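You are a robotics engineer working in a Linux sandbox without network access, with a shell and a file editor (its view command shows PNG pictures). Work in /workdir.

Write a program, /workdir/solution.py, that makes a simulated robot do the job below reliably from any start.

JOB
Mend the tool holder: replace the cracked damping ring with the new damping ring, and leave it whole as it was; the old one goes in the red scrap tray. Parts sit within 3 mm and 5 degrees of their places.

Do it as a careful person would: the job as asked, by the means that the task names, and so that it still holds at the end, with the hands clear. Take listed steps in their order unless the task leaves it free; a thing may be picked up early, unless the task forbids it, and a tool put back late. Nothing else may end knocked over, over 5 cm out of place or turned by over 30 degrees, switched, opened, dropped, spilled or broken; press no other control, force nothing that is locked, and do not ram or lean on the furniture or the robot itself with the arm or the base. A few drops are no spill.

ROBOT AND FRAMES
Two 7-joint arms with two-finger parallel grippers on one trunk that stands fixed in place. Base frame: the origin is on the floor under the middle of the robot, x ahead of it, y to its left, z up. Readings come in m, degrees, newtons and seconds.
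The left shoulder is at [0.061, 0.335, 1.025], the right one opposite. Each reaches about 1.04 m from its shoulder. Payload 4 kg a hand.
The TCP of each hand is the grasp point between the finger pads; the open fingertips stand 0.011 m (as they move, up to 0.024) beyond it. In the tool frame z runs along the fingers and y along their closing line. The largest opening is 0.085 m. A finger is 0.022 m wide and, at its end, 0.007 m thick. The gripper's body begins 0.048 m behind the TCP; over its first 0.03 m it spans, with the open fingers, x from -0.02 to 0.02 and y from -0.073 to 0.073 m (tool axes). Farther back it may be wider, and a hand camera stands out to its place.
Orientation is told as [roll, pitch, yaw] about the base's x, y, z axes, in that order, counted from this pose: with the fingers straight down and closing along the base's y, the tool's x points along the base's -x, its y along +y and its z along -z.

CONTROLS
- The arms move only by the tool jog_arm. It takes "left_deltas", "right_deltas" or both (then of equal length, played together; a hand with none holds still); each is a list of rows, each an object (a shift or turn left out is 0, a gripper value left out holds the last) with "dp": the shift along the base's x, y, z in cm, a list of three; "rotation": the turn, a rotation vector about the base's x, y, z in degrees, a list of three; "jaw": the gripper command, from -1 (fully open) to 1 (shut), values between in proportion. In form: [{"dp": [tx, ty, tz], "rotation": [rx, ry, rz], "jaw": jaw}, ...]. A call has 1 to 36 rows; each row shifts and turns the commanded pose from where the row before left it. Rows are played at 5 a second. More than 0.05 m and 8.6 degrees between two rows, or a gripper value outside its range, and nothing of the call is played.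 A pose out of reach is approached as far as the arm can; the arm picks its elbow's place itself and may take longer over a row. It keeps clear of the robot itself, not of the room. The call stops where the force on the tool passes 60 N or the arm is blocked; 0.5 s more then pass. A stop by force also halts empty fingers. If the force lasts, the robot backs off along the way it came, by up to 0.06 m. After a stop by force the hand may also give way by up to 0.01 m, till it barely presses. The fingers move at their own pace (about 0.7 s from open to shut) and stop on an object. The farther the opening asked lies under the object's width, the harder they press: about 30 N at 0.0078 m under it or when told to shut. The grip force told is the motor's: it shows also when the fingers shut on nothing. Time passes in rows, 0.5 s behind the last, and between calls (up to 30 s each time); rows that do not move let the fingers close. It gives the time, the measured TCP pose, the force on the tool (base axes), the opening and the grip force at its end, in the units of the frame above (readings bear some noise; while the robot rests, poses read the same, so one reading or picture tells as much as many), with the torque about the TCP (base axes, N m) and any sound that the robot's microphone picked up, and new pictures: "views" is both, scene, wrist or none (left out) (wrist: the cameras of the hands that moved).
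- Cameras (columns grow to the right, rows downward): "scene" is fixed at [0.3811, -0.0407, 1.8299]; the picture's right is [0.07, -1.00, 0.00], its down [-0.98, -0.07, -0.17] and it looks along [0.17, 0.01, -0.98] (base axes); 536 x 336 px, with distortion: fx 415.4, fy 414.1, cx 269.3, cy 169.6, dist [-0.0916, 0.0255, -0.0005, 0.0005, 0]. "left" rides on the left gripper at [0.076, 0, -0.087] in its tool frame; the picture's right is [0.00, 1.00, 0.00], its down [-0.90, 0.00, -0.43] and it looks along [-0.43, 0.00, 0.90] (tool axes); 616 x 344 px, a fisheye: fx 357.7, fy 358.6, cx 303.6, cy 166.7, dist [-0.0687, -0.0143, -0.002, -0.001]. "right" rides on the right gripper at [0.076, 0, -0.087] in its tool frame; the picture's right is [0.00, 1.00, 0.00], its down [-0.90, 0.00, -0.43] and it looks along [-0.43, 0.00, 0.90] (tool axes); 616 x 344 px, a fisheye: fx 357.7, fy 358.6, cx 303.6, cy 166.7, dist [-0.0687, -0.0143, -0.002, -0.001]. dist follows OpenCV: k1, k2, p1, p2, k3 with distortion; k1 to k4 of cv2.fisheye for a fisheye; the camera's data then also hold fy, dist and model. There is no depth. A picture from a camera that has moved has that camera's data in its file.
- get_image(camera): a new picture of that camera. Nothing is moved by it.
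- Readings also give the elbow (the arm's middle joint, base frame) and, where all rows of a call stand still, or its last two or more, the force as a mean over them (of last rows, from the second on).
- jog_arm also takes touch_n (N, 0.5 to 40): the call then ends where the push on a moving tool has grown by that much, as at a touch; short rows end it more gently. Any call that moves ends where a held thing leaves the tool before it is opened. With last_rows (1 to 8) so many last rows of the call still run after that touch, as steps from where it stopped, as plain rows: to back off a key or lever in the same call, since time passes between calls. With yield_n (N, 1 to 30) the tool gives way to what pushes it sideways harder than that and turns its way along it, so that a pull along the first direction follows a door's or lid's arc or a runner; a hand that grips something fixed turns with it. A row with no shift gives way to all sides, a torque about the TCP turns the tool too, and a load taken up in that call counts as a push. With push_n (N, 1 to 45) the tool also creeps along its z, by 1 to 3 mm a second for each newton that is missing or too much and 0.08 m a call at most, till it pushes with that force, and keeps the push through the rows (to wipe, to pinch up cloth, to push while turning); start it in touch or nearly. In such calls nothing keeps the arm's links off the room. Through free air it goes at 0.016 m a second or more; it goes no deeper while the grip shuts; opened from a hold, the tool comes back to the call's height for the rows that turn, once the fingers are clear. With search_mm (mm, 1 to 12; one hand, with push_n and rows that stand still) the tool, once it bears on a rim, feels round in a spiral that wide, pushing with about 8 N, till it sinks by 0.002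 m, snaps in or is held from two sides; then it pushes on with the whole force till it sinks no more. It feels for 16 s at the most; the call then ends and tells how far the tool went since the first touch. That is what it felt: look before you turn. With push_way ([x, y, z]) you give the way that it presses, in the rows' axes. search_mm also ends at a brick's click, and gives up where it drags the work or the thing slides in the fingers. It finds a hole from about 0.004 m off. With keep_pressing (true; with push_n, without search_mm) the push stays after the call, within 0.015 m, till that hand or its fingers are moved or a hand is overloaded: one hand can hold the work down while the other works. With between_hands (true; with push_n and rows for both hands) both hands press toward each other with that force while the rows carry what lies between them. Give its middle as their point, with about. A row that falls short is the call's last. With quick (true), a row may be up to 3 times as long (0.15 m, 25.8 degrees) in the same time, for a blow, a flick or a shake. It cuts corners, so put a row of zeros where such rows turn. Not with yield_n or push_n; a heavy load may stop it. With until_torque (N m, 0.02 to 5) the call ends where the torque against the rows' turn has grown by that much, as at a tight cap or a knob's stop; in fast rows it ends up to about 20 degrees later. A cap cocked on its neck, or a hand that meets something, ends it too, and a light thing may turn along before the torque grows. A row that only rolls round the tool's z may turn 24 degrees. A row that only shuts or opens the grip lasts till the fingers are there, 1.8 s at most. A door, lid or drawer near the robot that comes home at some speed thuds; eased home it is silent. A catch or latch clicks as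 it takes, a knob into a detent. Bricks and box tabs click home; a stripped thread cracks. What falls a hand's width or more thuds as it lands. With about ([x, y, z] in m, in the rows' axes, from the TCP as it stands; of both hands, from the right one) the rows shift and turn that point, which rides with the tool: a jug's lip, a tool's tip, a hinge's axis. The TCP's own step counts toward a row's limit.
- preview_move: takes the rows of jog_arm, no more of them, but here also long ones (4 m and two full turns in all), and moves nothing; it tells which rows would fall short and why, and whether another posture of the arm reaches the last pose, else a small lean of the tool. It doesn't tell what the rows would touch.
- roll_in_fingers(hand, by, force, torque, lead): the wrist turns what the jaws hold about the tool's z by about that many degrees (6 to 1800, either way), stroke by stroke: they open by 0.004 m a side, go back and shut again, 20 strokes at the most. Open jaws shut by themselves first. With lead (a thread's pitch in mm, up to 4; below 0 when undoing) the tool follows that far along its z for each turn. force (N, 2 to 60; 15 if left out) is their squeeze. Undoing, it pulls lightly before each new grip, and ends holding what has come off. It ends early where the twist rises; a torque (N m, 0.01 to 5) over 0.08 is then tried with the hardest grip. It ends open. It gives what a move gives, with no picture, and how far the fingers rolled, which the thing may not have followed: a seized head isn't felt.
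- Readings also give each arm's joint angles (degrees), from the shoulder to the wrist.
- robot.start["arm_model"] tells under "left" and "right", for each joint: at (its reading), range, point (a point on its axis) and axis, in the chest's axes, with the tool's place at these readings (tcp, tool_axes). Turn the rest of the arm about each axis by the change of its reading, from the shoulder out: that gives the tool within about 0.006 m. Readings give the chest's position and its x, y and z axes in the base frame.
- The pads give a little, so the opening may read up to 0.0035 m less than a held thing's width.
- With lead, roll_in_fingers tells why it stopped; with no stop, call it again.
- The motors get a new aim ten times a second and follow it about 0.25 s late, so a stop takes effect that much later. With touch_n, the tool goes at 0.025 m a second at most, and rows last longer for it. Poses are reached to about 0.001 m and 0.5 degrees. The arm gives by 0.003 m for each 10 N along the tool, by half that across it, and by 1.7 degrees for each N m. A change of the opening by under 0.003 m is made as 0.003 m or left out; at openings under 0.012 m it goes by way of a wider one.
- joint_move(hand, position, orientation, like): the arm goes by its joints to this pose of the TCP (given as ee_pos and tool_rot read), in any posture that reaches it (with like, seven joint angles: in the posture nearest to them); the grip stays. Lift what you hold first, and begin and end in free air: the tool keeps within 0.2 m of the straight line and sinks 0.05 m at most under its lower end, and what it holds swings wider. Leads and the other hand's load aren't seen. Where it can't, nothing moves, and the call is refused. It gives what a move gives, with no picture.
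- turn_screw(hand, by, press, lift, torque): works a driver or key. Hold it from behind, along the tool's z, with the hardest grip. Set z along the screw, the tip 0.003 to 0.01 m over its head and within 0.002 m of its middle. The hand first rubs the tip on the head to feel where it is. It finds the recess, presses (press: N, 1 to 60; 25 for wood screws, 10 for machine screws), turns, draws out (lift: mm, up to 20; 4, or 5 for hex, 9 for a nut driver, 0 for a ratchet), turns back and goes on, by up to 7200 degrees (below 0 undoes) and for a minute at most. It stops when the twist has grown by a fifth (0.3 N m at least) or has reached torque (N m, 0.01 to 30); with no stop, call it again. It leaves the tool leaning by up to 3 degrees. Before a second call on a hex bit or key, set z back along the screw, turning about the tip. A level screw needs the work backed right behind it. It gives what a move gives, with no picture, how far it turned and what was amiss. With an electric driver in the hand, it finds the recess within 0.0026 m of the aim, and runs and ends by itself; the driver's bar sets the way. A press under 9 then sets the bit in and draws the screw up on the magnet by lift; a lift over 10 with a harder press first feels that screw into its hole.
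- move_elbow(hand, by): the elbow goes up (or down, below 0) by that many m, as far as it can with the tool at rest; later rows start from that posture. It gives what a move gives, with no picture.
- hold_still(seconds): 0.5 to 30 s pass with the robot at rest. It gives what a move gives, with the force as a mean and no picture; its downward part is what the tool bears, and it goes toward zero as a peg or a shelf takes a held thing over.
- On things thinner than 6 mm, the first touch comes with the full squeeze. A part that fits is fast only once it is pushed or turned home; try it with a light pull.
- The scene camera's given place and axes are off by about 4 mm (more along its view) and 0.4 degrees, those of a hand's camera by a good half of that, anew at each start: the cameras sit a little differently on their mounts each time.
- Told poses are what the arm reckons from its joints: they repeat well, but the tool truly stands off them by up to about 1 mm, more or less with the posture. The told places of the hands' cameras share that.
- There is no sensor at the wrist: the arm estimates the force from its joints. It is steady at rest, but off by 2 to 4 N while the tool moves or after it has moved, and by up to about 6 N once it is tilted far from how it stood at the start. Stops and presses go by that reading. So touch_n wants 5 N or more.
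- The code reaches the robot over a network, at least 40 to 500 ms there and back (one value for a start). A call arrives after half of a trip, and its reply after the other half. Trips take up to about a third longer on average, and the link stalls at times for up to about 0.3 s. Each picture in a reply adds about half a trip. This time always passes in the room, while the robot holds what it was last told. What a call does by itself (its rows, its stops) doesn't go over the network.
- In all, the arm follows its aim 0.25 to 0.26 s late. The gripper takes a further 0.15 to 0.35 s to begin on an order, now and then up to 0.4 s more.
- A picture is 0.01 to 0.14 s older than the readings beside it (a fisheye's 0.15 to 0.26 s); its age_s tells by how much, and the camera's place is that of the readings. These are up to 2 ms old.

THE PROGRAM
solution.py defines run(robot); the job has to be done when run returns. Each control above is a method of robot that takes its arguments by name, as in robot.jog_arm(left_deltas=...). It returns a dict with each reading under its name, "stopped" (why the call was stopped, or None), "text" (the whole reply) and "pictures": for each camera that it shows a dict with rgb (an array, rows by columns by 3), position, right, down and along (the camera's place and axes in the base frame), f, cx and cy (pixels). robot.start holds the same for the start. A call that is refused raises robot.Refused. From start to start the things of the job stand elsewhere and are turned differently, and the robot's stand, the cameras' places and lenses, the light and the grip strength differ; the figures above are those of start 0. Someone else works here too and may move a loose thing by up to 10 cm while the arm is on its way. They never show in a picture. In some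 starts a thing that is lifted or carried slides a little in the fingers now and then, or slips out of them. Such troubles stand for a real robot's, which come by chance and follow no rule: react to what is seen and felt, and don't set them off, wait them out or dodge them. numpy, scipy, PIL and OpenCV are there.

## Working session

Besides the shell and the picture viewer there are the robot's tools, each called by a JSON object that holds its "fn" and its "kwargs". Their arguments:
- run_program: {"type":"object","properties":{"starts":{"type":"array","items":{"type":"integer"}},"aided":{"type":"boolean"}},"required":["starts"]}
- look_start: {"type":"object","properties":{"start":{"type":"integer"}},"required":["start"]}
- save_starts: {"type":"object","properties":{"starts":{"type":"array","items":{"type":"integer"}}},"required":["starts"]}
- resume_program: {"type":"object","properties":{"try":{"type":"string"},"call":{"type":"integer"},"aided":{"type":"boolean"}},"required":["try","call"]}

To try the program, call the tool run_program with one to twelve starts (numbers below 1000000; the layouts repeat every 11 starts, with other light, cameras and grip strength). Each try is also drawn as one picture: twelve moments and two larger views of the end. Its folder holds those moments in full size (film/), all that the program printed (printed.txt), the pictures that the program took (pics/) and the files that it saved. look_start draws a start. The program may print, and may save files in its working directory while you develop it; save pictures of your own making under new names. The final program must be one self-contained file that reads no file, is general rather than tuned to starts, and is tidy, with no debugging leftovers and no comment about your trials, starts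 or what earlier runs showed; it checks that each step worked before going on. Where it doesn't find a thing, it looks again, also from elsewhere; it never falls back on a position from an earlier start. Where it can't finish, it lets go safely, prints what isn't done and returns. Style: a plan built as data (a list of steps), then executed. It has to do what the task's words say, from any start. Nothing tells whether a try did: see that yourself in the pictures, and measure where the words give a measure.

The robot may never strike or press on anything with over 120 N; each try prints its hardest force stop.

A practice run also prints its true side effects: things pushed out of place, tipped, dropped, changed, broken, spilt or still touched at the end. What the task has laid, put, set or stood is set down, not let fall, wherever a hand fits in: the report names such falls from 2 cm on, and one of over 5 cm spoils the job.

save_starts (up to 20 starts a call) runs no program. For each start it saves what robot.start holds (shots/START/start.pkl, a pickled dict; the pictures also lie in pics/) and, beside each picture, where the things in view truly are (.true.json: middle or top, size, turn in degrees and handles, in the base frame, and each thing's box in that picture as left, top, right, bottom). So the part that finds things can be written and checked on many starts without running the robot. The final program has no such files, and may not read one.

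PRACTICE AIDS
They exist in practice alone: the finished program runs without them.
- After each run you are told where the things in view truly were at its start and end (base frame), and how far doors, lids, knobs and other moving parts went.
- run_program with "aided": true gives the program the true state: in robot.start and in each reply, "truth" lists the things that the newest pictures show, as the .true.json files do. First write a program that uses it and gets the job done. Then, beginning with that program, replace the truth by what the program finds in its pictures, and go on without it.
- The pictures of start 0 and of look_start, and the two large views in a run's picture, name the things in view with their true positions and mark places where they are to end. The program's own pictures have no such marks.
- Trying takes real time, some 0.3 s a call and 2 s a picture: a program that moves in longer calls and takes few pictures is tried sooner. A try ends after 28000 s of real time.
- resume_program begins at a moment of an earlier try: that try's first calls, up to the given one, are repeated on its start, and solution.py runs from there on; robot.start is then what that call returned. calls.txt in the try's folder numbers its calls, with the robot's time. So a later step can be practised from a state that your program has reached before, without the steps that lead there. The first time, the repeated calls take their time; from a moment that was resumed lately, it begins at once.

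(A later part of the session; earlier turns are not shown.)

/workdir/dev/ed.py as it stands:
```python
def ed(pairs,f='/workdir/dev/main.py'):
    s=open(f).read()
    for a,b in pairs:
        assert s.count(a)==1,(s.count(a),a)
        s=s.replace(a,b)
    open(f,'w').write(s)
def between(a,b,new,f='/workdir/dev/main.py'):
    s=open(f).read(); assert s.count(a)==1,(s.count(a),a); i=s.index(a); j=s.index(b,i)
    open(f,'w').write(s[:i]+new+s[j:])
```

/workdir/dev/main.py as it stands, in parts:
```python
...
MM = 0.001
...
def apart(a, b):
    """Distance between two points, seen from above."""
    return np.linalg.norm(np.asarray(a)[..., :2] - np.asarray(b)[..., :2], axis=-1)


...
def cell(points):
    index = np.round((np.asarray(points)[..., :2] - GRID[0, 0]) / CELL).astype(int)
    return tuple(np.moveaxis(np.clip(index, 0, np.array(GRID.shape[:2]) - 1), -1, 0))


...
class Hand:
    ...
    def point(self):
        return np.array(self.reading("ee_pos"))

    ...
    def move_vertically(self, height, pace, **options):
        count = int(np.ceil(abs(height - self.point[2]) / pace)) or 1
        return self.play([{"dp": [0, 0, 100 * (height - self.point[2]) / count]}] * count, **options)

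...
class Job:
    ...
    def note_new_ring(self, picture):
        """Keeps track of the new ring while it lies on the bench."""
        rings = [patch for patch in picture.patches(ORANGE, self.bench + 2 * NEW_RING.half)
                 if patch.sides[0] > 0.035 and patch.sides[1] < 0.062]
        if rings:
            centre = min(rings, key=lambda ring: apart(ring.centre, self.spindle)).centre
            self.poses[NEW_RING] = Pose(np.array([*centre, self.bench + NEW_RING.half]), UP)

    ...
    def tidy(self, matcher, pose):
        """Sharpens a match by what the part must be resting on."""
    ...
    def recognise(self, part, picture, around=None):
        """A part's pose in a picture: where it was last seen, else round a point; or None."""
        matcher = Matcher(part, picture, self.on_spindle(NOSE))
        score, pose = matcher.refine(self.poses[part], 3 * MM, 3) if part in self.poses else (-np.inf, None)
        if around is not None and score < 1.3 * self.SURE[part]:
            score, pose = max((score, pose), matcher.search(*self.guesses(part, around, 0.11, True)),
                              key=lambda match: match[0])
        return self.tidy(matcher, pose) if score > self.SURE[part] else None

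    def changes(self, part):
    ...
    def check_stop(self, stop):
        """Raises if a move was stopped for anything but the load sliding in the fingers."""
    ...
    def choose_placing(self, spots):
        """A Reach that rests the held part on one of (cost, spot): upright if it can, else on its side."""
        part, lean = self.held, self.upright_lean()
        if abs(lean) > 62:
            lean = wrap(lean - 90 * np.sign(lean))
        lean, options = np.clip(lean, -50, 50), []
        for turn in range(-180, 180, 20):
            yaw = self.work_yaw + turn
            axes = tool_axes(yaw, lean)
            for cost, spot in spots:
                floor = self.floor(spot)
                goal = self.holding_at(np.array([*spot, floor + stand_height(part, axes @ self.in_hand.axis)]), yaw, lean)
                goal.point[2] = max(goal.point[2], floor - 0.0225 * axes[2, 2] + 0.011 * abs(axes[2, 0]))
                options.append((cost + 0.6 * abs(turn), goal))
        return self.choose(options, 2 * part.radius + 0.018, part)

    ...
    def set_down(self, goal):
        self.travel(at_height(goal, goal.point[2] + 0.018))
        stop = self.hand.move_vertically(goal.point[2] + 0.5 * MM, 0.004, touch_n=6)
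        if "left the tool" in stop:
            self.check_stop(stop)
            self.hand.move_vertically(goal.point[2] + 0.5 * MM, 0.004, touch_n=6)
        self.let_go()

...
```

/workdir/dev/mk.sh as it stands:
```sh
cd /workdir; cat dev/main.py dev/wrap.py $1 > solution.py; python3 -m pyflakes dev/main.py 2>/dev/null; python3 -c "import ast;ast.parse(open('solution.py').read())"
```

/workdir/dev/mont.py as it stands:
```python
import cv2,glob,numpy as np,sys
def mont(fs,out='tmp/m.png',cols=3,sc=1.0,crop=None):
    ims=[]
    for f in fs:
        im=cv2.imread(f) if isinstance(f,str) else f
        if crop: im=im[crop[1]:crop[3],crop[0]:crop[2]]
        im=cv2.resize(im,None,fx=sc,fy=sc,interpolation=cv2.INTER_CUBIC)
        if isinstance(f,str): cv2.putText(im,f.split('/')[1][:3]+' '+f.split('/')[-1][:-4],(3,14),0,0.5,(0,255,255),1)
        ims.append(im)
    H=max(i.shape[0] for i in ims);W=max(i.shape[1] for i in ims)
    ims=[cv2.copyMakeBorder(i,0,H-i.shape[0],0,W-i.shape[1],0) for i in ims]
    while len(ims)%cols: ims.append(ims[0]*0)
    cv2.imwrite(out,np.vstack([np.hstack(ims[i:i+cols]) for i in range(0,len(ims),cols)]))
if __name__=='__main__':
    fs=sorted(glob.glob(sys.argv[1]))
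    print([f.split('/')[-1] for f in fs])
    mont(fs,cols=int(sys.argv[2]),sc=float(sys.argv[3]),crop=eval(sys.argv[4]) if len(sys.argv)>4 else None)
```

```bash
cd /workdir && sed -n '/== park locking/,$p' runs/020_start1/log.txt | sed 's/  */ /g' | cut -c1-170
```

```text
== park locking sleeve
 41 90.9 jog [ 520.4 -9.8 1002.3] [ 0. -0. -144.] F [ 1. -0. 0.] w 75.1 gf 0.0 
 42 91.9 jog [ 520.7 -10.3 1002.1] [ 0. -0. -144.] F [ 1. -0. -0.] w 75.1 gf 0.1 {'views': 'wrist'} 
 REC locking sleeve [1.5, 1.46] [519.9 -9.7 935.7] tilt 0 dir 0 ERR [-0.1 0.3 -0.3] ttilt 0
== take locking sleeve
 43 94.2 jog [ 520.7 -10.3 1002.2] [ 0. 0. -144.] F [ 0. -0. -0.] w 69.9 gf 0.1 
 44 95.2 jog [ 519.5 -10.1 1002.3] [ 0. 0. -144.] F [ 1. -1. 0.] w 69.9 gf 0.0 
 45 97.9 jog [519.6 -9.5 952.7] [ 0. -0. -144.] F [-0. -1. 1.] w 69.9 gf 0.0 {'touch_n': 9} 
 46 99.8 jog [519.6 -9.6 953. ] [ 0. -0. -144.] F [ 0. -0. 1.] w 51.3 gf 23.2 
 47 101.3 jog [519.6 -9.6 953. ] [ 0. -0. -144.] F [ 0. -1. 1.] w 51.3 gf 23.5 
 48 102.8 jog [519.6 -9.5 965.4] [ 0. -0. -144.] F [ 0. -1. -1.] w 51.3 gf 22.8 
 T locking sleeve [0.52, -0.01, 0.948] yaw -90.0 tilt 0
 49 104.2 jog [ 519.3 -9.5 1013.7] [ 0. -0. -144.] F [ 0. -0. -1.] w 51.3 gf 23.3 
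 T locking sleeve [0.519, -0.01, 0.996] yaw -90.0 tilt 0
 50 105.3 jog [ 519.3 -9.6 1013.2] [ 0. -0. -144.] F [ 0. -0. -1.] w 51.3 gf 23.3 {'views': 'wrist'} 
 HELD locking sleeve [1.88, 1.87] [-0.2 0. 17.9] lean 0 [519.1 -9.7 995.3] tilt 1 dir 13 ERR [ 0.1 0.3 -0.7] ttilt 0
 51 108.5 jog [ 475.4 -125.1 1013.9] [ 0. -0. -144.] F [ 1. -0. -1.] w 51.3 gf 22.7 
 T locking sleeve [0.475, -0.126, 0.997] yaw -90.0 tilt 0
 52 109.6 jog [ 475.6 -124.8 1013.9] [ 0. -0. -144.] F [ 1. -0. -0.] w 51.3 gf 23.6 {'views': 'wrist'} 
 HELD locking sleeve [2.02, 2.02] [-0.3 -0. 17.9] lean 0 [ 475.4 -125. 996. ] tilt 0 dir 25 ERR [-0.6 -0. -1. ] ttilt 0
 53 111.8 jog [ 475.3 -125.6 1014.4] [ -0. 0. -144.] F [ 1. -0. -0.] w 51.3 gf 23.6 
 54 113.9 jog [ 474.8 -124.7 903.6] [ -0. 0. -144.] F [ 1. -0. -0.] w 51.3 gf 23.8 
 T locking sleeve [0.475, -0.125, 0.886] yaw -90.0 tilt 0
 55 115.6 jog [ 475. -124.4 886.6] [ -0. 0. -144.] F [ 1. 0. -0.] w 51.3 gf 23.4 {'touch_n': 6} 
 T locking sleeve [0.475, -0.125, 0.869] yaw -90.0 tilt 0
 56 116.9 jog [ 475.1 -124.5 886.8] [ -0. 0. -144.] F [1. 0. 0.] w 68.4 gf 0.0 
 57 119.1 jog [ 474.5 -124.4 1002.7] [ -0. 0. -144.] F [ 1. -0. -0.] w 68.4 gf 0.1 
 58 120.3 jog [ 475.4 -124.8 1001.2] [ -0. 0. -144.] F [ 1. -0. -0.] w 68.4 gf 0.1 
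 59 121.4 jog [ 475.4 -124.8 1001.3] [ -0. 0. -144.] F [ 1. -0. -0.] w 68.4 gf 0.1 {'views': 'wrist'} 
 REC locking sleeve [1.32, 1.24] [ 474.7 -124. 867.9] tilt 0 dir 0 ERR [-0.3 1. -0.1] ttilt 0
== scrap cracked ring
 60 124.2 jog [ 519.2 -9.3 1001.1] [ 0. -0. -144.] F [-1. -0. 0.] w 68.4 gf 0.1 
 61 125.2 jog [ 519.4 -9.3 1001.6] [ 0. -0. -144.] F [-0. -0. 0.] w 68.4 gf 0.0 {'views': 'wrist'} 
 REC cracked ring [2.27, 2.15] [519.9 -9.7 911. ] tilt 0 dir 0 ERR [-0.1 0.3 -1. ] ttilt 0
== take cracked ring
 62 127.7 jog [ 519.4 -9.3 1001.5] [ 0. -0. -144.] F [-0. -0. 0.] w 65.5 gf 0.0 
 63 128.7 jog [ 520.3 -9.7 1001.5] [ -0. 0. -144.] F [-0. -0. -0.] w 65.5 gf 0.0 
 64 132.6 jog [520. -9.8 924.6] [ -0. 0. -144.] F [1. 0. 0.] w 65.5 gf 0.0 {'touch_n': 9} 
 65 134.6 jog [520. -9.7 925.1] [ -0. 0. -144.] F [1. 0. 0.] w 47.6 gf 24.3 
 66 136.0 jog [520. -9.7 925.1] [ -0. 0. -144.] F [1. 0. 0.] w 47.6 gf 24.3 
 67 137.5 jog [520.1 -10.1 937. ] [ -0. 0. -144.] F [ 0. 0. -1.] w 47.6 gf 23.6 
 T cracked damping ring [0.52, -0.01, 0.924] yaw -90.0 tilt 1
 68 139.8 jog [ 520.4 -10.1 1002.1] [ -0. 0. -144.] F [ 0. -1. -0.] w 30.7 gf 21.1 
 T cracked damping ring [0.521, -0.01, 0.986] yaw -88.0 tilt 1
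 69 141.8 jog [ 428.7 101. 1001.5] [ -0. -0. -144.] F [ 1. -0. -2.] w 29.6 gf 22.1 
 T cracked damping ring [0.429, 0.101, 0.986] yaw -89.0 tilt 1
 70 142.8 jog [ 428.8 100.6 1001.9] [ -0. 0. -144.] F [ 1. -0. -1.] w 29.6 gf 22.2 {'views': 'wrist'} 
 TRAY [457.5 122.5] [110. 130.] [0.46, 0.125, 0.861]
 71 144.7 jog [ 457.7 122.8 1001.4] [ 0. -0. -124.] F [ 1. -0. -1.] w 29.6 gf 22.2 
 T cracked damping ring [0.458, 0.123, 0.985] yaw -69.0 tilt 1
 72 146.7 jog [457.8 123.1 894.9] [ -0. 0. -124.] F [ 1. -0. 0.] w 29.6 gf 21.8 
 T cracked damping ring [0.458, 0.123, 0.879] yaw -68.0 tilt 1
 73 148.4 jog [457.6 122.7 877.4] [ -0. 0. -124.] F [0. 0. 1.] w 29.6 gf 21.9 {'touch_n': 6} 
 T cracked damping ring [0.458, 0.123, 0.861] yaw -68.0 tilt 1
 74 149.9 jog [457.7 122.5 877.3] [ 0. 0. -124.] F [ 0. -0. 1.] w 64.1 gf 0.1 
 75 152.3 jog [ 457.8 122.8 1001.6] [ 0. 0. -124.] F [ 1. 0. -0.] w 64.1 gf 0.0 
 76 154.1 jog [ 457.6 122.7 1001.8] [ -0. -0. -144.] F [ 0. -2. -1.] w 64.1 gf 0.2 
 77 155.1 jog [ 457.5 122.9 1001.8] [ -0. -0. -144.] F [ 1. -2. -1.] w 64.1 gf 0.1 {'views': 'wrist'} 
 REC cracked ring [4.63, 4.47] [456.9 122.8 860.9] tilt 0 dir 0 ERR [-1.1 -0.2 -0.1] ttilt 0
 78 157.7 jog [ 428.6 101.7 1002.5] [ 0. 0. -144.] F [ 0. -0. -0.] w 64.1 gf 0.0 
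 79 158.7 jog [ 428.6 101.9 1002.2] [ 0. 0. -144.] F [ 0. -0. -0.] w 64.1 gf 0.1 {'views': 'wrist'} 
 TRAY [457.5 122.5] [110. 130.] [0.46, 0.125, 0.861]
== fit new ring
 80 163.7 jog [ 542.5 -435.8 1001.4] [ 0. 0. -144.] F [ 1. -1. 0.] w 64.1 gf 0.2 
 81 164.8 jog [ 542.5 -435.4 1001.6] [ 0. 0. -144.] F [ 1. -1. 0.] w 64.1 gf 0.1 {'views': 'wrist'} 
 REC new ring [0.48, 1.55, 1.07, 0.95, 1.56, 0.48] [ 542. -417.5 874. ] tilt 81 dir -89 ERR [ -65. -418.5 17. ] ttilt 0
== take new ring
 82 171.0 jog [ 542.5 -435.4 1001.5] [ 0. 0. -144.] F [ 1. -1. 0.] w 67.3 gf 0.2 
 83 173.9 jog [ 541.7 -422.4 1002.6] [ 0. 35. -99.] F [ 1. -1. 0.] w 67.3 gf 0.1 
 84 175.6 jog [ 540.8 -422.7 939.4] [ -0. 35. -99.] F [ 0. -1. 1.] w 67.3 gf 0.1 
 85 176.6 jog [ 540.9 -422.6 939.7] [ -0. 35. -99.] F [ 0. -1. 1.] w 67.3 gf 0.1 {'views': 'wrist'} 
 REC new ring [1.67] [ 542.5 -416.1 875. ] tilt 86 dir -91 ERR [ -64.5 -417.1 18. ] ttilt 0
 86 178.2 jog [ 542.4 -421.1 939.4] [ -0. 35. -99.] F [ 0. -1. 2.] w 67.3 gf 0.1 
 87 180.9 jog [ 542.4 -420.7 890.9] [ -0. 35. -99.] F [ 0. -1. -0.] w 67.3 gf 0.0 {'touch_n': 9} 
 88 182.3 jog [ 542.9 -420.7 891.3] [ 0. 35. -99.] F [ 2. -2. 1.] w 42.3 gf 1.2 
 89 183.8 jog [ 542.8 -420.7 891.2] [ 0. 35. -99.] F [ 2. -1. 1.] w 42.3 gf 1.1 
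 90 185.2 jog [ 542.2 -420.7 903.1] [ -0. 35. -99.] F [-0. -2. -1.] w 42.0 gf 0.1 
 91 186.7 jog [ 542.2 -420.6 903. ] [ -0. 35. -99.] F [-0. -2. -1.] w 42.0 gf 0.1 
!! the new ring slipped out; trying again
 92 188.8 jog [ 541.7 -421.2 1002.3] [ -0. 35. -99.] F [-0. -1. 0.] w 42.0 gf 0.1 
 93 190.2 jog [ 541.8 -421.2 1002.1] [ -0. 35. -99.] F [-0. -1. 0.] w 75.1 gf 0.1 
 94 193.2 jog [ 542.8 -416.1 1002.1] [ 0. 0. -144.] F [ 1. -1. -1.] w 75.1 gf 0.0 
 95 194.2 jog [ 542.7 -416.1 1002.1] [ 0. 0. -144.] F [ 1. -1. -1.] w 75.1 gf 0.1 {'views': 'wrist'} 
 REC new ring [-0.09, 1.46, 1.06, 1.46, 1.0, 1.01] None
 96 200.6 jog [ 463.3 -402.4 1069.7] [ -0. 0. 170.] F [ 2. -1. -1.] w 75.1 gf 0.0 
 97 202.9 joi [ 299.9 -549.6 1220. ] [ 0. -0. 138.] F [ 1. -1. 0.] w 75.1 gf 0.0 
 CHANGES []
 99 208.5 jog [ 520.6 -9.7 1001.7] [ 0. 0. -144.] F [ 1. -2. 1.] w 75.1 gf 0.1 
100 209.6 jog [ 520.3 -10.4 1001.6] [ 0. 0. -144.] F [ 1. -1. 0.] w 75.1 gf 0.1 {'views': 'wrist'} 
 REC new ring [1.78, 3.0, 2.96, 2.93, 0.91, 0.82] [605.7 2.2 861.7] tilt 12 dir 43 ERR [-1.3 1.2 4.7] ttilt 0
== take new ring
101 214.7 jog [ 520.2 -10.4 1001.5] [ 0. 0. -144.] F [ 0. -1. -0.] w 66.1 gf 0.0 
102 216.1 jog [ 604.1 0.8 1001.9] [ -0. -0. -159.] F [-1. -2. 0.] w 66.1 gf 0.2 
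103 217.8 jog [603.6 2.1 927.7] [ -0. 0. -159.] F [ 0. -0. 1.] w 66.1 gf 0.0 
104 218.9 jog [603.5 2.4 928. ] [ -0. 0. -159.] F [ 0. -0. 1.] w 66.1 gf 0.2 {'views': 'wrist'} 
 REC new ring [4.58, 4.5] [606.3 1.6 856.9] tilt 0 dir 0 ERR [-0.7 0.6 -0.1] ttilt 0
105 220.8 jog [605.9 1.8 928.1] [ -0. 0. -159.] F [ 0. -0. 1.] w 66.1 gf 0.1 
106 223.7 jog [606.6 1.4 872.4] [ 0. 0. -159.] F [ 0. -1. 0.] w 66.1 gf 0.1 {'touch_n': 9} 
107 225.3 jog [606.5 1.2 873.4] [ 0. 0. -160.] F [ 1. -1. 2.] w 43.5 gf 2.8 
108 226.8 jog [606.5 1.2 873.4] [ 0. 0. -160.] F [ 1. -1. 2.] w 43.5 gf 2.8 
109 228.3 jog [605.7 2.2 885.3] [ -0. 0. -160.] F [ 0. -0. -1.] w 43.2 gf 2.2 
 T new damping ring [0.606, 0.002, 0.868] yaw -71.0 tilt 0
110 230.5 jog [ 606.2 1.3 1002.2] [ -0. 0. -160.] F [ 0. -1. -0.] w 43.2 gf 2.2 
 T new damping ring [0.607, 0.002, 0.985] yaw -71.0 tilt 0
111 232.0 jog [ 519.6 -9.9 1001.8] [ 0. 0. -144.] F [ 1. 0. -1.] w 43.2 gf 2.6 
 T new damping ring [0.52, -0.01, 0.985] yaw -56.0 tilt 0
112 233.1 jog [ 519.9 -9.8 1001.5] [ 0. 0. -144.] F [ 1. 0. -0.] w 43.2 gf 1.9 {'views': 'wrist'} 
 HELD new ring [4.09, 4.09] [-0.6 0. 17.9] lean 0 [519.5 -10.2 983.6] tilt 2 dir 46 ERR [-0.5 -0.2 -1.4] ttilt 0
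113 234.9 jog [ 520.4 -9.1 1001.7] [ 0. 0. -144.] F [ 1. -0. -1.] w 43.2 gf 2.2 
114 236.1 jog [519.9 -9.9 995.4] [ 0. 0. -144.] F [ 0. -0. -0.] w 43.2 gf 2.5 
 T new damping ring [0.52, -0.01, 0.978] yaw -56.0 tilt 0
115 237.2 jog [520.6 -8.3 995.8] [ 0. 0. -144.] F [ 0. -1. -0.] w 43.2 gf 2.2 
 T new damping ring [0.521, -0.008, 0.979] yaw -56.0 tilt 0
116 238.2 jog [520.2 -9.3 995.8] [ 0. 0. -144.] F [ 1. -0. -0.] w 43.2 gf 2.2 
117 241.6 jog [519.9 -10.2 962.6] [ 0. 0. -144.] F [ 0. -0. -1.] w 48.1 gf 15.0 {'touch_n': 7} the force on the tool changed by as much 
 T new damping ring [0.52, -0.01, 0.947] yaw -56.0 tilt 5
118 244.5 jog [520.5 -9.9 931.4] [ 0. 0. -144.] F [ 2. -1. -0.] w 48.1 gf 15.5 {'touch_n': 12} 
 T new damping ring [0.52, -0.01, 0.916] yaw -56.0 tilt 2
119 245.8 jog [520.5 -9.9 931.3] [ 0. 0. -144.] F [ 2. -1. 0.] w 64.4 gf 0.1 
 T new damping ring [0.52, -0.01, 0.912] yaw -57.0 tilt 0
120 247.4 jog [ 520.4 -9.4 1002.8] [ 0. 0. -144.] F [-0. -0. -1.] w 64.4 gf 0.1 
121 248.6 jog [ 520.2 -10.7 1001.5] [ -0. -0. -144.] F [ 0. -0. -1.] w 64.1 gf 0.0 
122 249.7 jog [ 520.2 -10.7 1001.5] [ -0. -0. -144.] F [ 0. -0. -1.] w 64.1 gf 0.0 {'views': 'wrist'} 
 REC new ring [2.54, 2.34] [519.9 -9.7 911.5] tilt 0 dir 0 ERR [-0.1 0.3 -0.5] ttilt 0
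== fit locking sleeve
123 252.6 jog [ 474.5 -124.2 1001.6] [ 0. 0. -144.] F [ 1. -0. 0.] w 64.1 gf 0.0 
124 253.6 jog [ 474.6 -124. 1001.4] [ 0. 0. -144.] F [ 1. -0. 0.] w 64.1 gf 0.1 {'views': 'wrist'} 
 REC locking sleeve [1.36, 1.32] [ 474.6 -124. 867.9] tilt 0 dir 0 ERR [-0.4 1. -0.1] ttilt 0
== take locking sleeve
125 255.9 jog [ 474.6 -124. 1001.5] [ 0. 0. -144.] F [ 1. -0. -0.] w 70.5 gf 0.1 
126 256.9 jog [ 474.8 -123.9 1002.6] [ 0. 0. -144.] F [ 0. -0. 0.] w 70.5 gf 0.0 
127 258.6 jog [ 474.4 -124.3 934.9] [ 0. -0. -144.] F [ 0. -1. -1.] w 69.9 gf 0.0 
128 259.6 jog [ 474.4 -124.4 935.2] [ 0. 0. -144.] F [ 0. -1. -1.] w 69.9 gf 0.0 {'views': 'wrist'} 
 REC locking sleeve [1.67, 1.61] [ 475.1 -124.1 867.9] tilt 0 dir 0 ERR [ 0.1 0.9 -0.1] ttilt 0
129 261.8 jog [ 475.4 -123.5 935.3] [ -0. -0. -144.] F [-0. -1. -1.] w 69.9 gf 0.0 
130 264.5 jog [ 475.4 -123.5 884.6] [ -0. -0. -144.] F [-1. -1. -0.] w 69.9 gf 0.1 {'touch_n': 9} 
131 266.4 jog [ 475.5 -123.8 884.7] [ -0. -0. -144.] F [-0. -1. 0.] w 51.3 gf 23.1 
132 267.9 jog [ 475.5 -123.8 884.7] [ -0. -0. -144.] F [-0. -0. -0.] w 51.3 gf 23.4 
133 269.4 jog [ 475.2 -123.3 897.3] [ -0. -0. -144.] F [ 0. -1. -2.] w 51.3 gf 23.1 
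 T locking sleeve [0.474, -0.124, 0.88] yaw -89.0 tilt 0
134 271.6 jog [ 475.7 -124.2 1012.3] [ -0. -0. -144.] F [ 1. -0. -0.] w 51.3 gf 23.7 
 T locking sleeve [0.475, -0.125, 0.995] yaw -89.0 tilt 0
135 273.5 jog [ 518.9 -9.4 1012.1] [ 0. -0. -144.] F [ 0. -1. -0.] w 51.3 gf 23.5 
 T locking sleeve [0.518, -0.01, 0.995] yaw -89.0 tilt 0
136 274.6 jog [ 518.7 -9.5 1012.9] [ 0. -0. -144.] F [ 1. -1. -0.] w 51.3 gf 23.6 {'views': 'wrist'} 
 HELD locking sleeve [1.87, 1.87] [-1. 0. 17.7] lean 0 [517.9 -10.1 995.2] tilt 1 dir 46 ERR [-0.1 -0.1 -0.8] ttilt 0
137 276.3 jog [ 521.6 -9.3 1012.6] [ -0. 0. -144.] F [ 1. -1. -1.] w 51.3 gf 22.8 
 T locking sleeve [0.521, -0.01, 0.995] yaw -90.0 tilt 1
138 277.6 jog [ 520.2 -8.9 1006.9] [ 0. -0. -144.] F [ 0. -1. -1.] w 51.3 gf 22.9 
 T locking sleeve [0.52, -0.01, 0.99] yaw -89.0 tilt 0
139 278.7 jog [ 520.8 -9.3 1006.5] [ 0. -0. -144.] F [ 0. -1. -1.] w 51.3 gf 22.9 
140 283.0 jog [521. -9.7 954.3] [ 0. -0. -144.] F [ 0. -0. 0.] w 51.3 gf 23.2 {'touch_n': 7} 
 T locking sleeve [0.52, -0.01, 0.937] yaw -90.0 tilt 0
141 284.3 jog [521. -9.7 954.4] [ 0. -0. -144.] F [ 0. -0. 1.] w 68.4 gf 0.1 
142 285.8 jog [ 521.2 -8.7 1002. ] [ 0. 0. -144.] F [ 0. -1. -1.] w 68.4 gf 0.0 
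143 286.9 jog [ 520.3 -10.8 1001.3] [ 0. -0. -144.] F [ 0. -1. -0.] w 68.4 gf 0.0 
144 288.0 jog [ 520.3 -10.8 1001.2] [ 0. -0. -144.] F [ 0. -1. -0.] w 68.4 gf 0.1 {'views': 'wrist'} 
 REC locking sleeve [1.51, 1.2] [519.9 -9.7 935.2] tilt 0 dir 0 ERR [-1.1 0.3 -0.8] ttilt 0
== fit dust cap
145 291.1 jog [ 574.9 -124.1 1002.1] [ 0. -0. -144.] F [1. 0. 0.] w 68.4 gf 0.0 
146 292.2 jog [ 574.8 -123.8 1002.2] [ 0. -0. -144.] F [0. 0. 0.] w 68.4 gf 0.1 {'views': 'wrist'} 
 REC dust cap [2.25, 2.23] [ 575.5 -123.8 860.4] tilt 0 dir 0 ERR [-0.5 1.2 0.4] ttilt 0
== take dust cap
147 294.8 jog [ 574.8 -123.8 1002.2] [ 0. -0. -144.] F [1. 0. 0.] w 60.3 gf 0.0 
148 295.8 jog [ 575.2 -123.6 1002.1] [ -0. 0. -144.] F [1. 0. 1.] w 60.3 gf 0.1 
149 297.4 jog [ 576.2 -123.7 926. ] [ -0. -0. -144.] F [ 1. -1. 0.] w 60.3 gf 0.0 
150 298.6 jog [ 576.2 -123.7 926.4] [ -0. -0. -144.] F [ 1. -1. 0.] w 60.3 gf 0.0 {'views': 'wrist'} 
 REC dust cap [2.11, 2.07] [ 575.8 -124.2 860.4] tilt 0 dir 0 ERR [-0.2 0.8 0.4] ttilt 0
151 300.4 jog [ 576. -124.4 926.4] [ -0. -0. -144.] F [ 1. -1. 0.] w 60.3 gf 0.1 
152 303.1 jog [ 575.5 -124. 876.2] [ -0. -0. -144.] F [-0. -2. 0.] w 60.3 gf 0.0 {'touch_n': 9} 
153 305.0 jog [ 575.5 -124. 876.6] [ -0. -0. -145.] F [-0. -1. 0.] w 39.7 gf 7.0 
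154 306.5 jog [ 575.5 -124. 876.6] [ -0. -0. -145.] F [-0. -1. 0.] w 39.7 gf 6.8 
155 308.0 jog [ 575.8 -124.6 888.3] [ -0. -0. -145.] F [ 0. -0. 0.] w 39.7 gf 7.1 
 T dust cap [0.575, -0.125, 0.872] yaw -91.0 tilt 0
156 310.3 jog [ 575.9 -124.4 1004.2] [ -0. 0. -145.] F [ 1. -1. -0.] w 39.7 gf 7.7 
 T dust cap [0.576, -0.125, 0.987] yaw -91.0 tilt 0
157 312.2 jog [ 519.2 -10. 1004.3] [ 0. 0. -144.] F [-0. -1. -1.] w 41.2 gf 10.9 
 T dust cap [0.519, -0.01, 0.988] yaw -90.0 tilt 1
158 313.7 jog [ 519.4 -10.4 1004.2] [ 0. 0. -144.] F [-0. -1. -1.] w 41.5 gf 13.8 {'views': 'wrist'} 
 HELD dust cap [1.66, 1.66] [-0.5 0. 16.9] lean 0 [519.1 -10.7 987.3] tilt 1 dir 118 ERR [ 0.1 0.3 -0.7] ttilt 1
159 315.7 jog [ 520.4 -9. 1005.2] [ -0. -0. -144.] F [-0. -1. 0.] w 41.5 gf 14.1 
 T dust cap [0.52, -0.009, 0.989] yaw -90.0 tilt 0
160 317.0 jog [520.2 -9.2 997.6] [ 0. 0. -144.] F [-0. -1. -0.] w 41.5 gf 14.3 
 T dust cap [0.52, -0.01, 0.981] yaw -90.0 tilt 1
161 318.1 jog [520.4 -9.1 998.4] [ -0. -0. -144.] F [-0. -0. -1.] w 41.5 gf 14.0 
162 319.4 jog [520.4 -9.1 998.3] [ -0. -0. -144.] F [-0. -0. -1.] w 41.5 gf 23.2 
163 321.1 jog [520.6 -9.9 983.4] [ -0. -0. -144.] F [-1. -1. 0.] w 41.5 gf 23.2 {'touch_n': 7} 
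 T dust cap [0.52, -0.01, 0.967] yaw -90.0 tilt 0
164 322.6 jog [520.6 -9.8 983.6] [ -0. -0. -144.] F [-1. -1. 0.] w 58.0 gf 0.2 
 T dust cap [0.52, -0.01, 0.965] yaw -90.0 tilt 0
165 323.6 jog [ 520.2 -9.4 1010.6] [ -0. -0. -144.] F [ 1. -0. -0.] w 57.7 gf 0.0 
166 324.9 jog [ 520.9 -9.6 1010.7] [ -0. -0. -144.] F [ 1. -0. -0.] w 74.8 gf 0.1 
167 326.1 jog [ 519.6 -9.8 1010.7] [ 0. 0. -144.] F [ 1. 0. -1.] w 74.8 gf 0.0 
168 327.1 jog [ 519.6 -9.8 1010.7] [ 0. 0. -144.] F [ 1. 0. -1.] w 74.8 gf 0.0 {'views': 'wrist'} 
 REC dust cap [1.97, 1.9] [519.9 -9.7 965. ] tilt 0 dir 0 ERR [-0.1 0.3 0. ] ttilt 0
== press_home dust cap
169 329.0 jog [ 519.5 -9.9 1011.9] [ 0. 0. -144.] F [ 1. 0. -2.] w 74.8 gf 0.0 
170 330.6 jog [ 520.5 -9.9 1011.8] [ -0. -0. -144.] F [ 1. 0. -1.] w 20.0 gf 0.1 
171 332.6 jog [520.2 -9.7 999.4] [ -0. -0. -144.] F [ 1. -0. 0.] w 20.0 gf 0.3 {'touch_n': 6} the force on the tool changed by as much 
172 335.3 jog [519.9 -9.6 998. ] [ 0. 0. -144.] F [-1. -2. 19.] w 20.0 gf 0.5 {'push_n': 20} snap 
173 338.0 jog [519.9 -9.6 998. ] [ 0. 0. -144.] F [-1. -2. 19.] w 20.0 gf 0.6 {'push_n': 20} 
174 339.2 jog [519.8 -10. 998.9] [ -0. 0. -144.] F [ 1. -1. -0.] w 20.0 gf 0.1 
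== fit dust cap
175 340.1 jog [ 519.8 -9.9 1009.3] [ -0. 0. -144.] F [ 1. -1. -1.] w 20.0 gf 0.1 
176 341.8 jog [ 519.8 -9.9 1008.9] [ -0. 0. -144.] F [ 1. -1. -0.] w 75.1 gf 0.0 
177 342.9 jog [ 519.8 -9.9 1008.9] [ -0. 0. -144.] F [ 1. -1. -1.] w 75.1 gf 0.0 
178 344.0 jog [ 519.8 -9.9 1008.9] [ -0. 0. -144.] F [ 1. -1. -1.] w 75.1 gf 0.1 {'views': 'wrist'} 
 REC dust cap [1.96, 1.76] [519.9 -9.7 964. ] tilt 0 dir 0 ERR [-0.1 0.3 0. ] ttilt 0
== scrap cracked ring
179 346.8 jog [ 456.8 122.8 1007. ] [ 0. -0. -144.] F [-0. -1. -0.] w 75.1 gf 0.0 
180 347.9 jog [ 457. 122.6 1007. ] [ 0. -0. -144.] F [-0. -1. -0.] w 75.1 gf 0.0 {'views': 'wrist'} 
 REC cracked ring [4.64, 4.5] [457.3 122.9 860.9] tilt 0 dir 0 ERR [-0.7 -0.1 -0.1] ttilt 0
181 350.0 jog [ 428.7 101.2 1008. ] [ 0. 0. -144.] F [ 1. -1. -1.] w 75.1 gf 0.0 
182 351.1 jog [ 429. 101.6 1007.8] [ 0. 0. -144.] F [ 1. -1. -1.] w 75.1 gf 0.1 {'views': 'wrist'} 
 TRAY [457.5 122.5] [110. 130.] [0.46, 0.125, 0.861]
!! The holder is mended and the cracked ring is in the scrap tray.
183 353.0 jog [ 377.3 41.1 1070.2] [ 0. -0. -130.] F [ 0. -1. -1.] w 75.1 gf 0.0 
```

```bash
cd /workdir && python3 dev/show.py 020 52,81,85,100 2 1.2
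```

```text
(no output)
```

View /workdir/tmp/m.png

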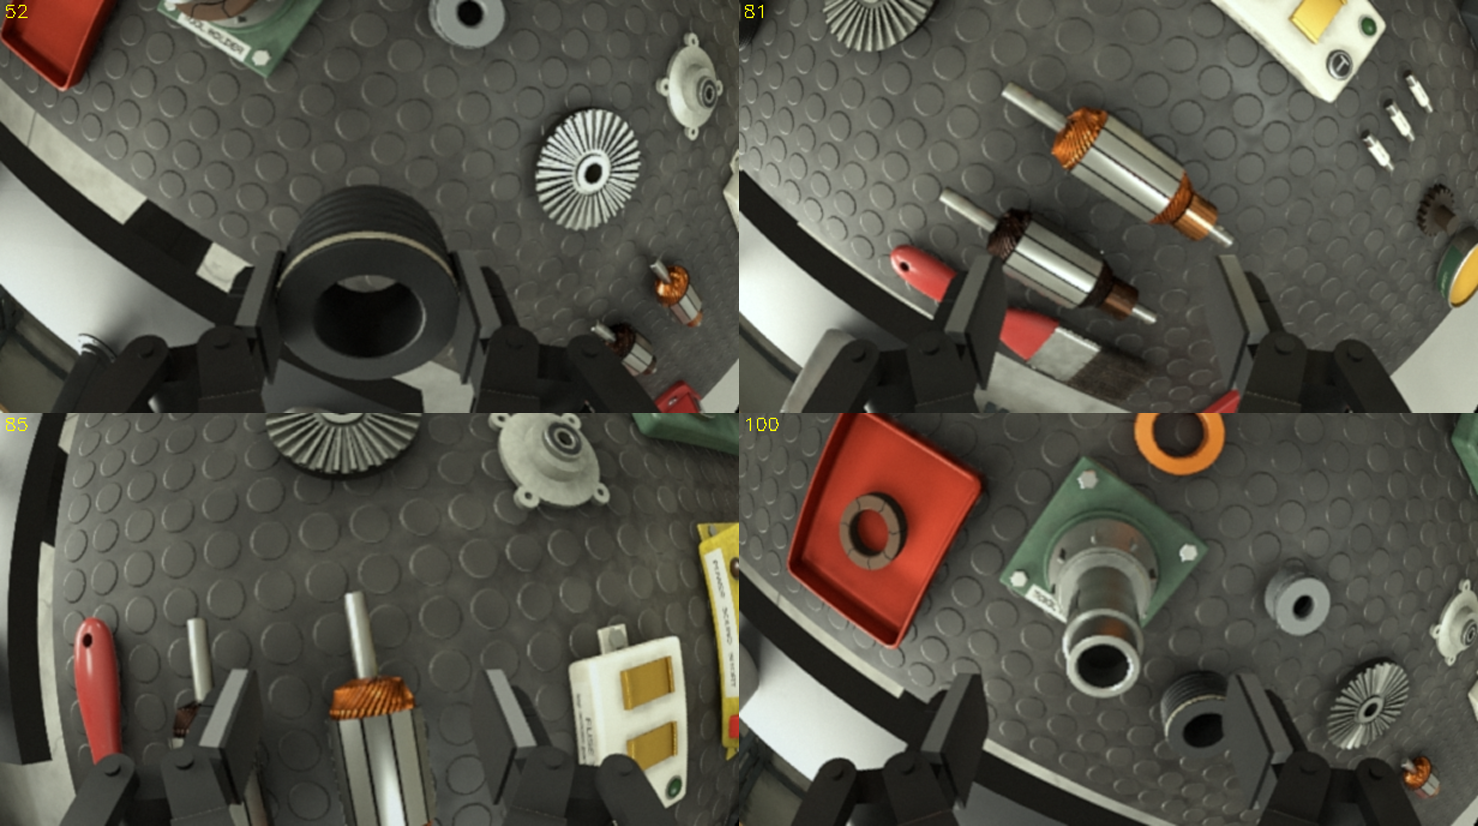

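```bash
cd /workdir && cat > tmp/e.py <<'E'
import sys; sys.path.insert(0,'dev')
from ed import *
ed([
("""                 if patch.sides[0] > 0.035 and patch.sides[1] < 0.062]""",
"""                 if patch.sides[0] > 0.038 and patch.sides[1] < 0.062 and apart(patch.centre, self.spindle) < 0.24]"""),
("""        return self.tidy(matcher, pose) if score > self.SURE[part] else None
""","""        if pose is None or score < self.SURE[part] * (1.6 if self.clutter[cell(pose.centre)] else 1):
            return None
        return self.tidy(matcher, pose)
"""),
("""        stop = self.hand.move_vertically(goal.point[2] + 0.5 * MM, 0.004, touch_n=6)
        if "left the tool" in stop:
            self.check_stop(stop)
            self.hand.move_vertically(goal.point[2] + 0.5 * MM, 0.004, touch_n=6)
""","""        stop = self.hand.move_vertically(goal.point[2] - MM, 0.004, touch_n=6)
        if "left the tool" in stop:
            self.check_stop(stop)
            self.hand.move_vertically(goal.point[2] - MM, 0.004, touch_n=6)
"""),
("options.append((cost + 0.6 * abs(turn), goal))","options.append((cost + 0.6 * abs(turn) + 60 * (turn != 0), goal))"),
])
E
python3 tmp/e.py; sh dev/mk.sh
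cat > dev/sum.sh <<'E'
# brief log of a run: only non-motion lines
for r in "$@"; do for f in /workdir/runs/$r*/log.txt; do echo "#### $f"; grep -E '^(==|!!|    (REC|HELD|CHANGES|MEASURE|SURVEY))|left the|SHORT|thud' $f | sed 's/  */ /g;s/\[ /[/g' | cut -c1-150; done; done
E
```

```text
(no output)
```

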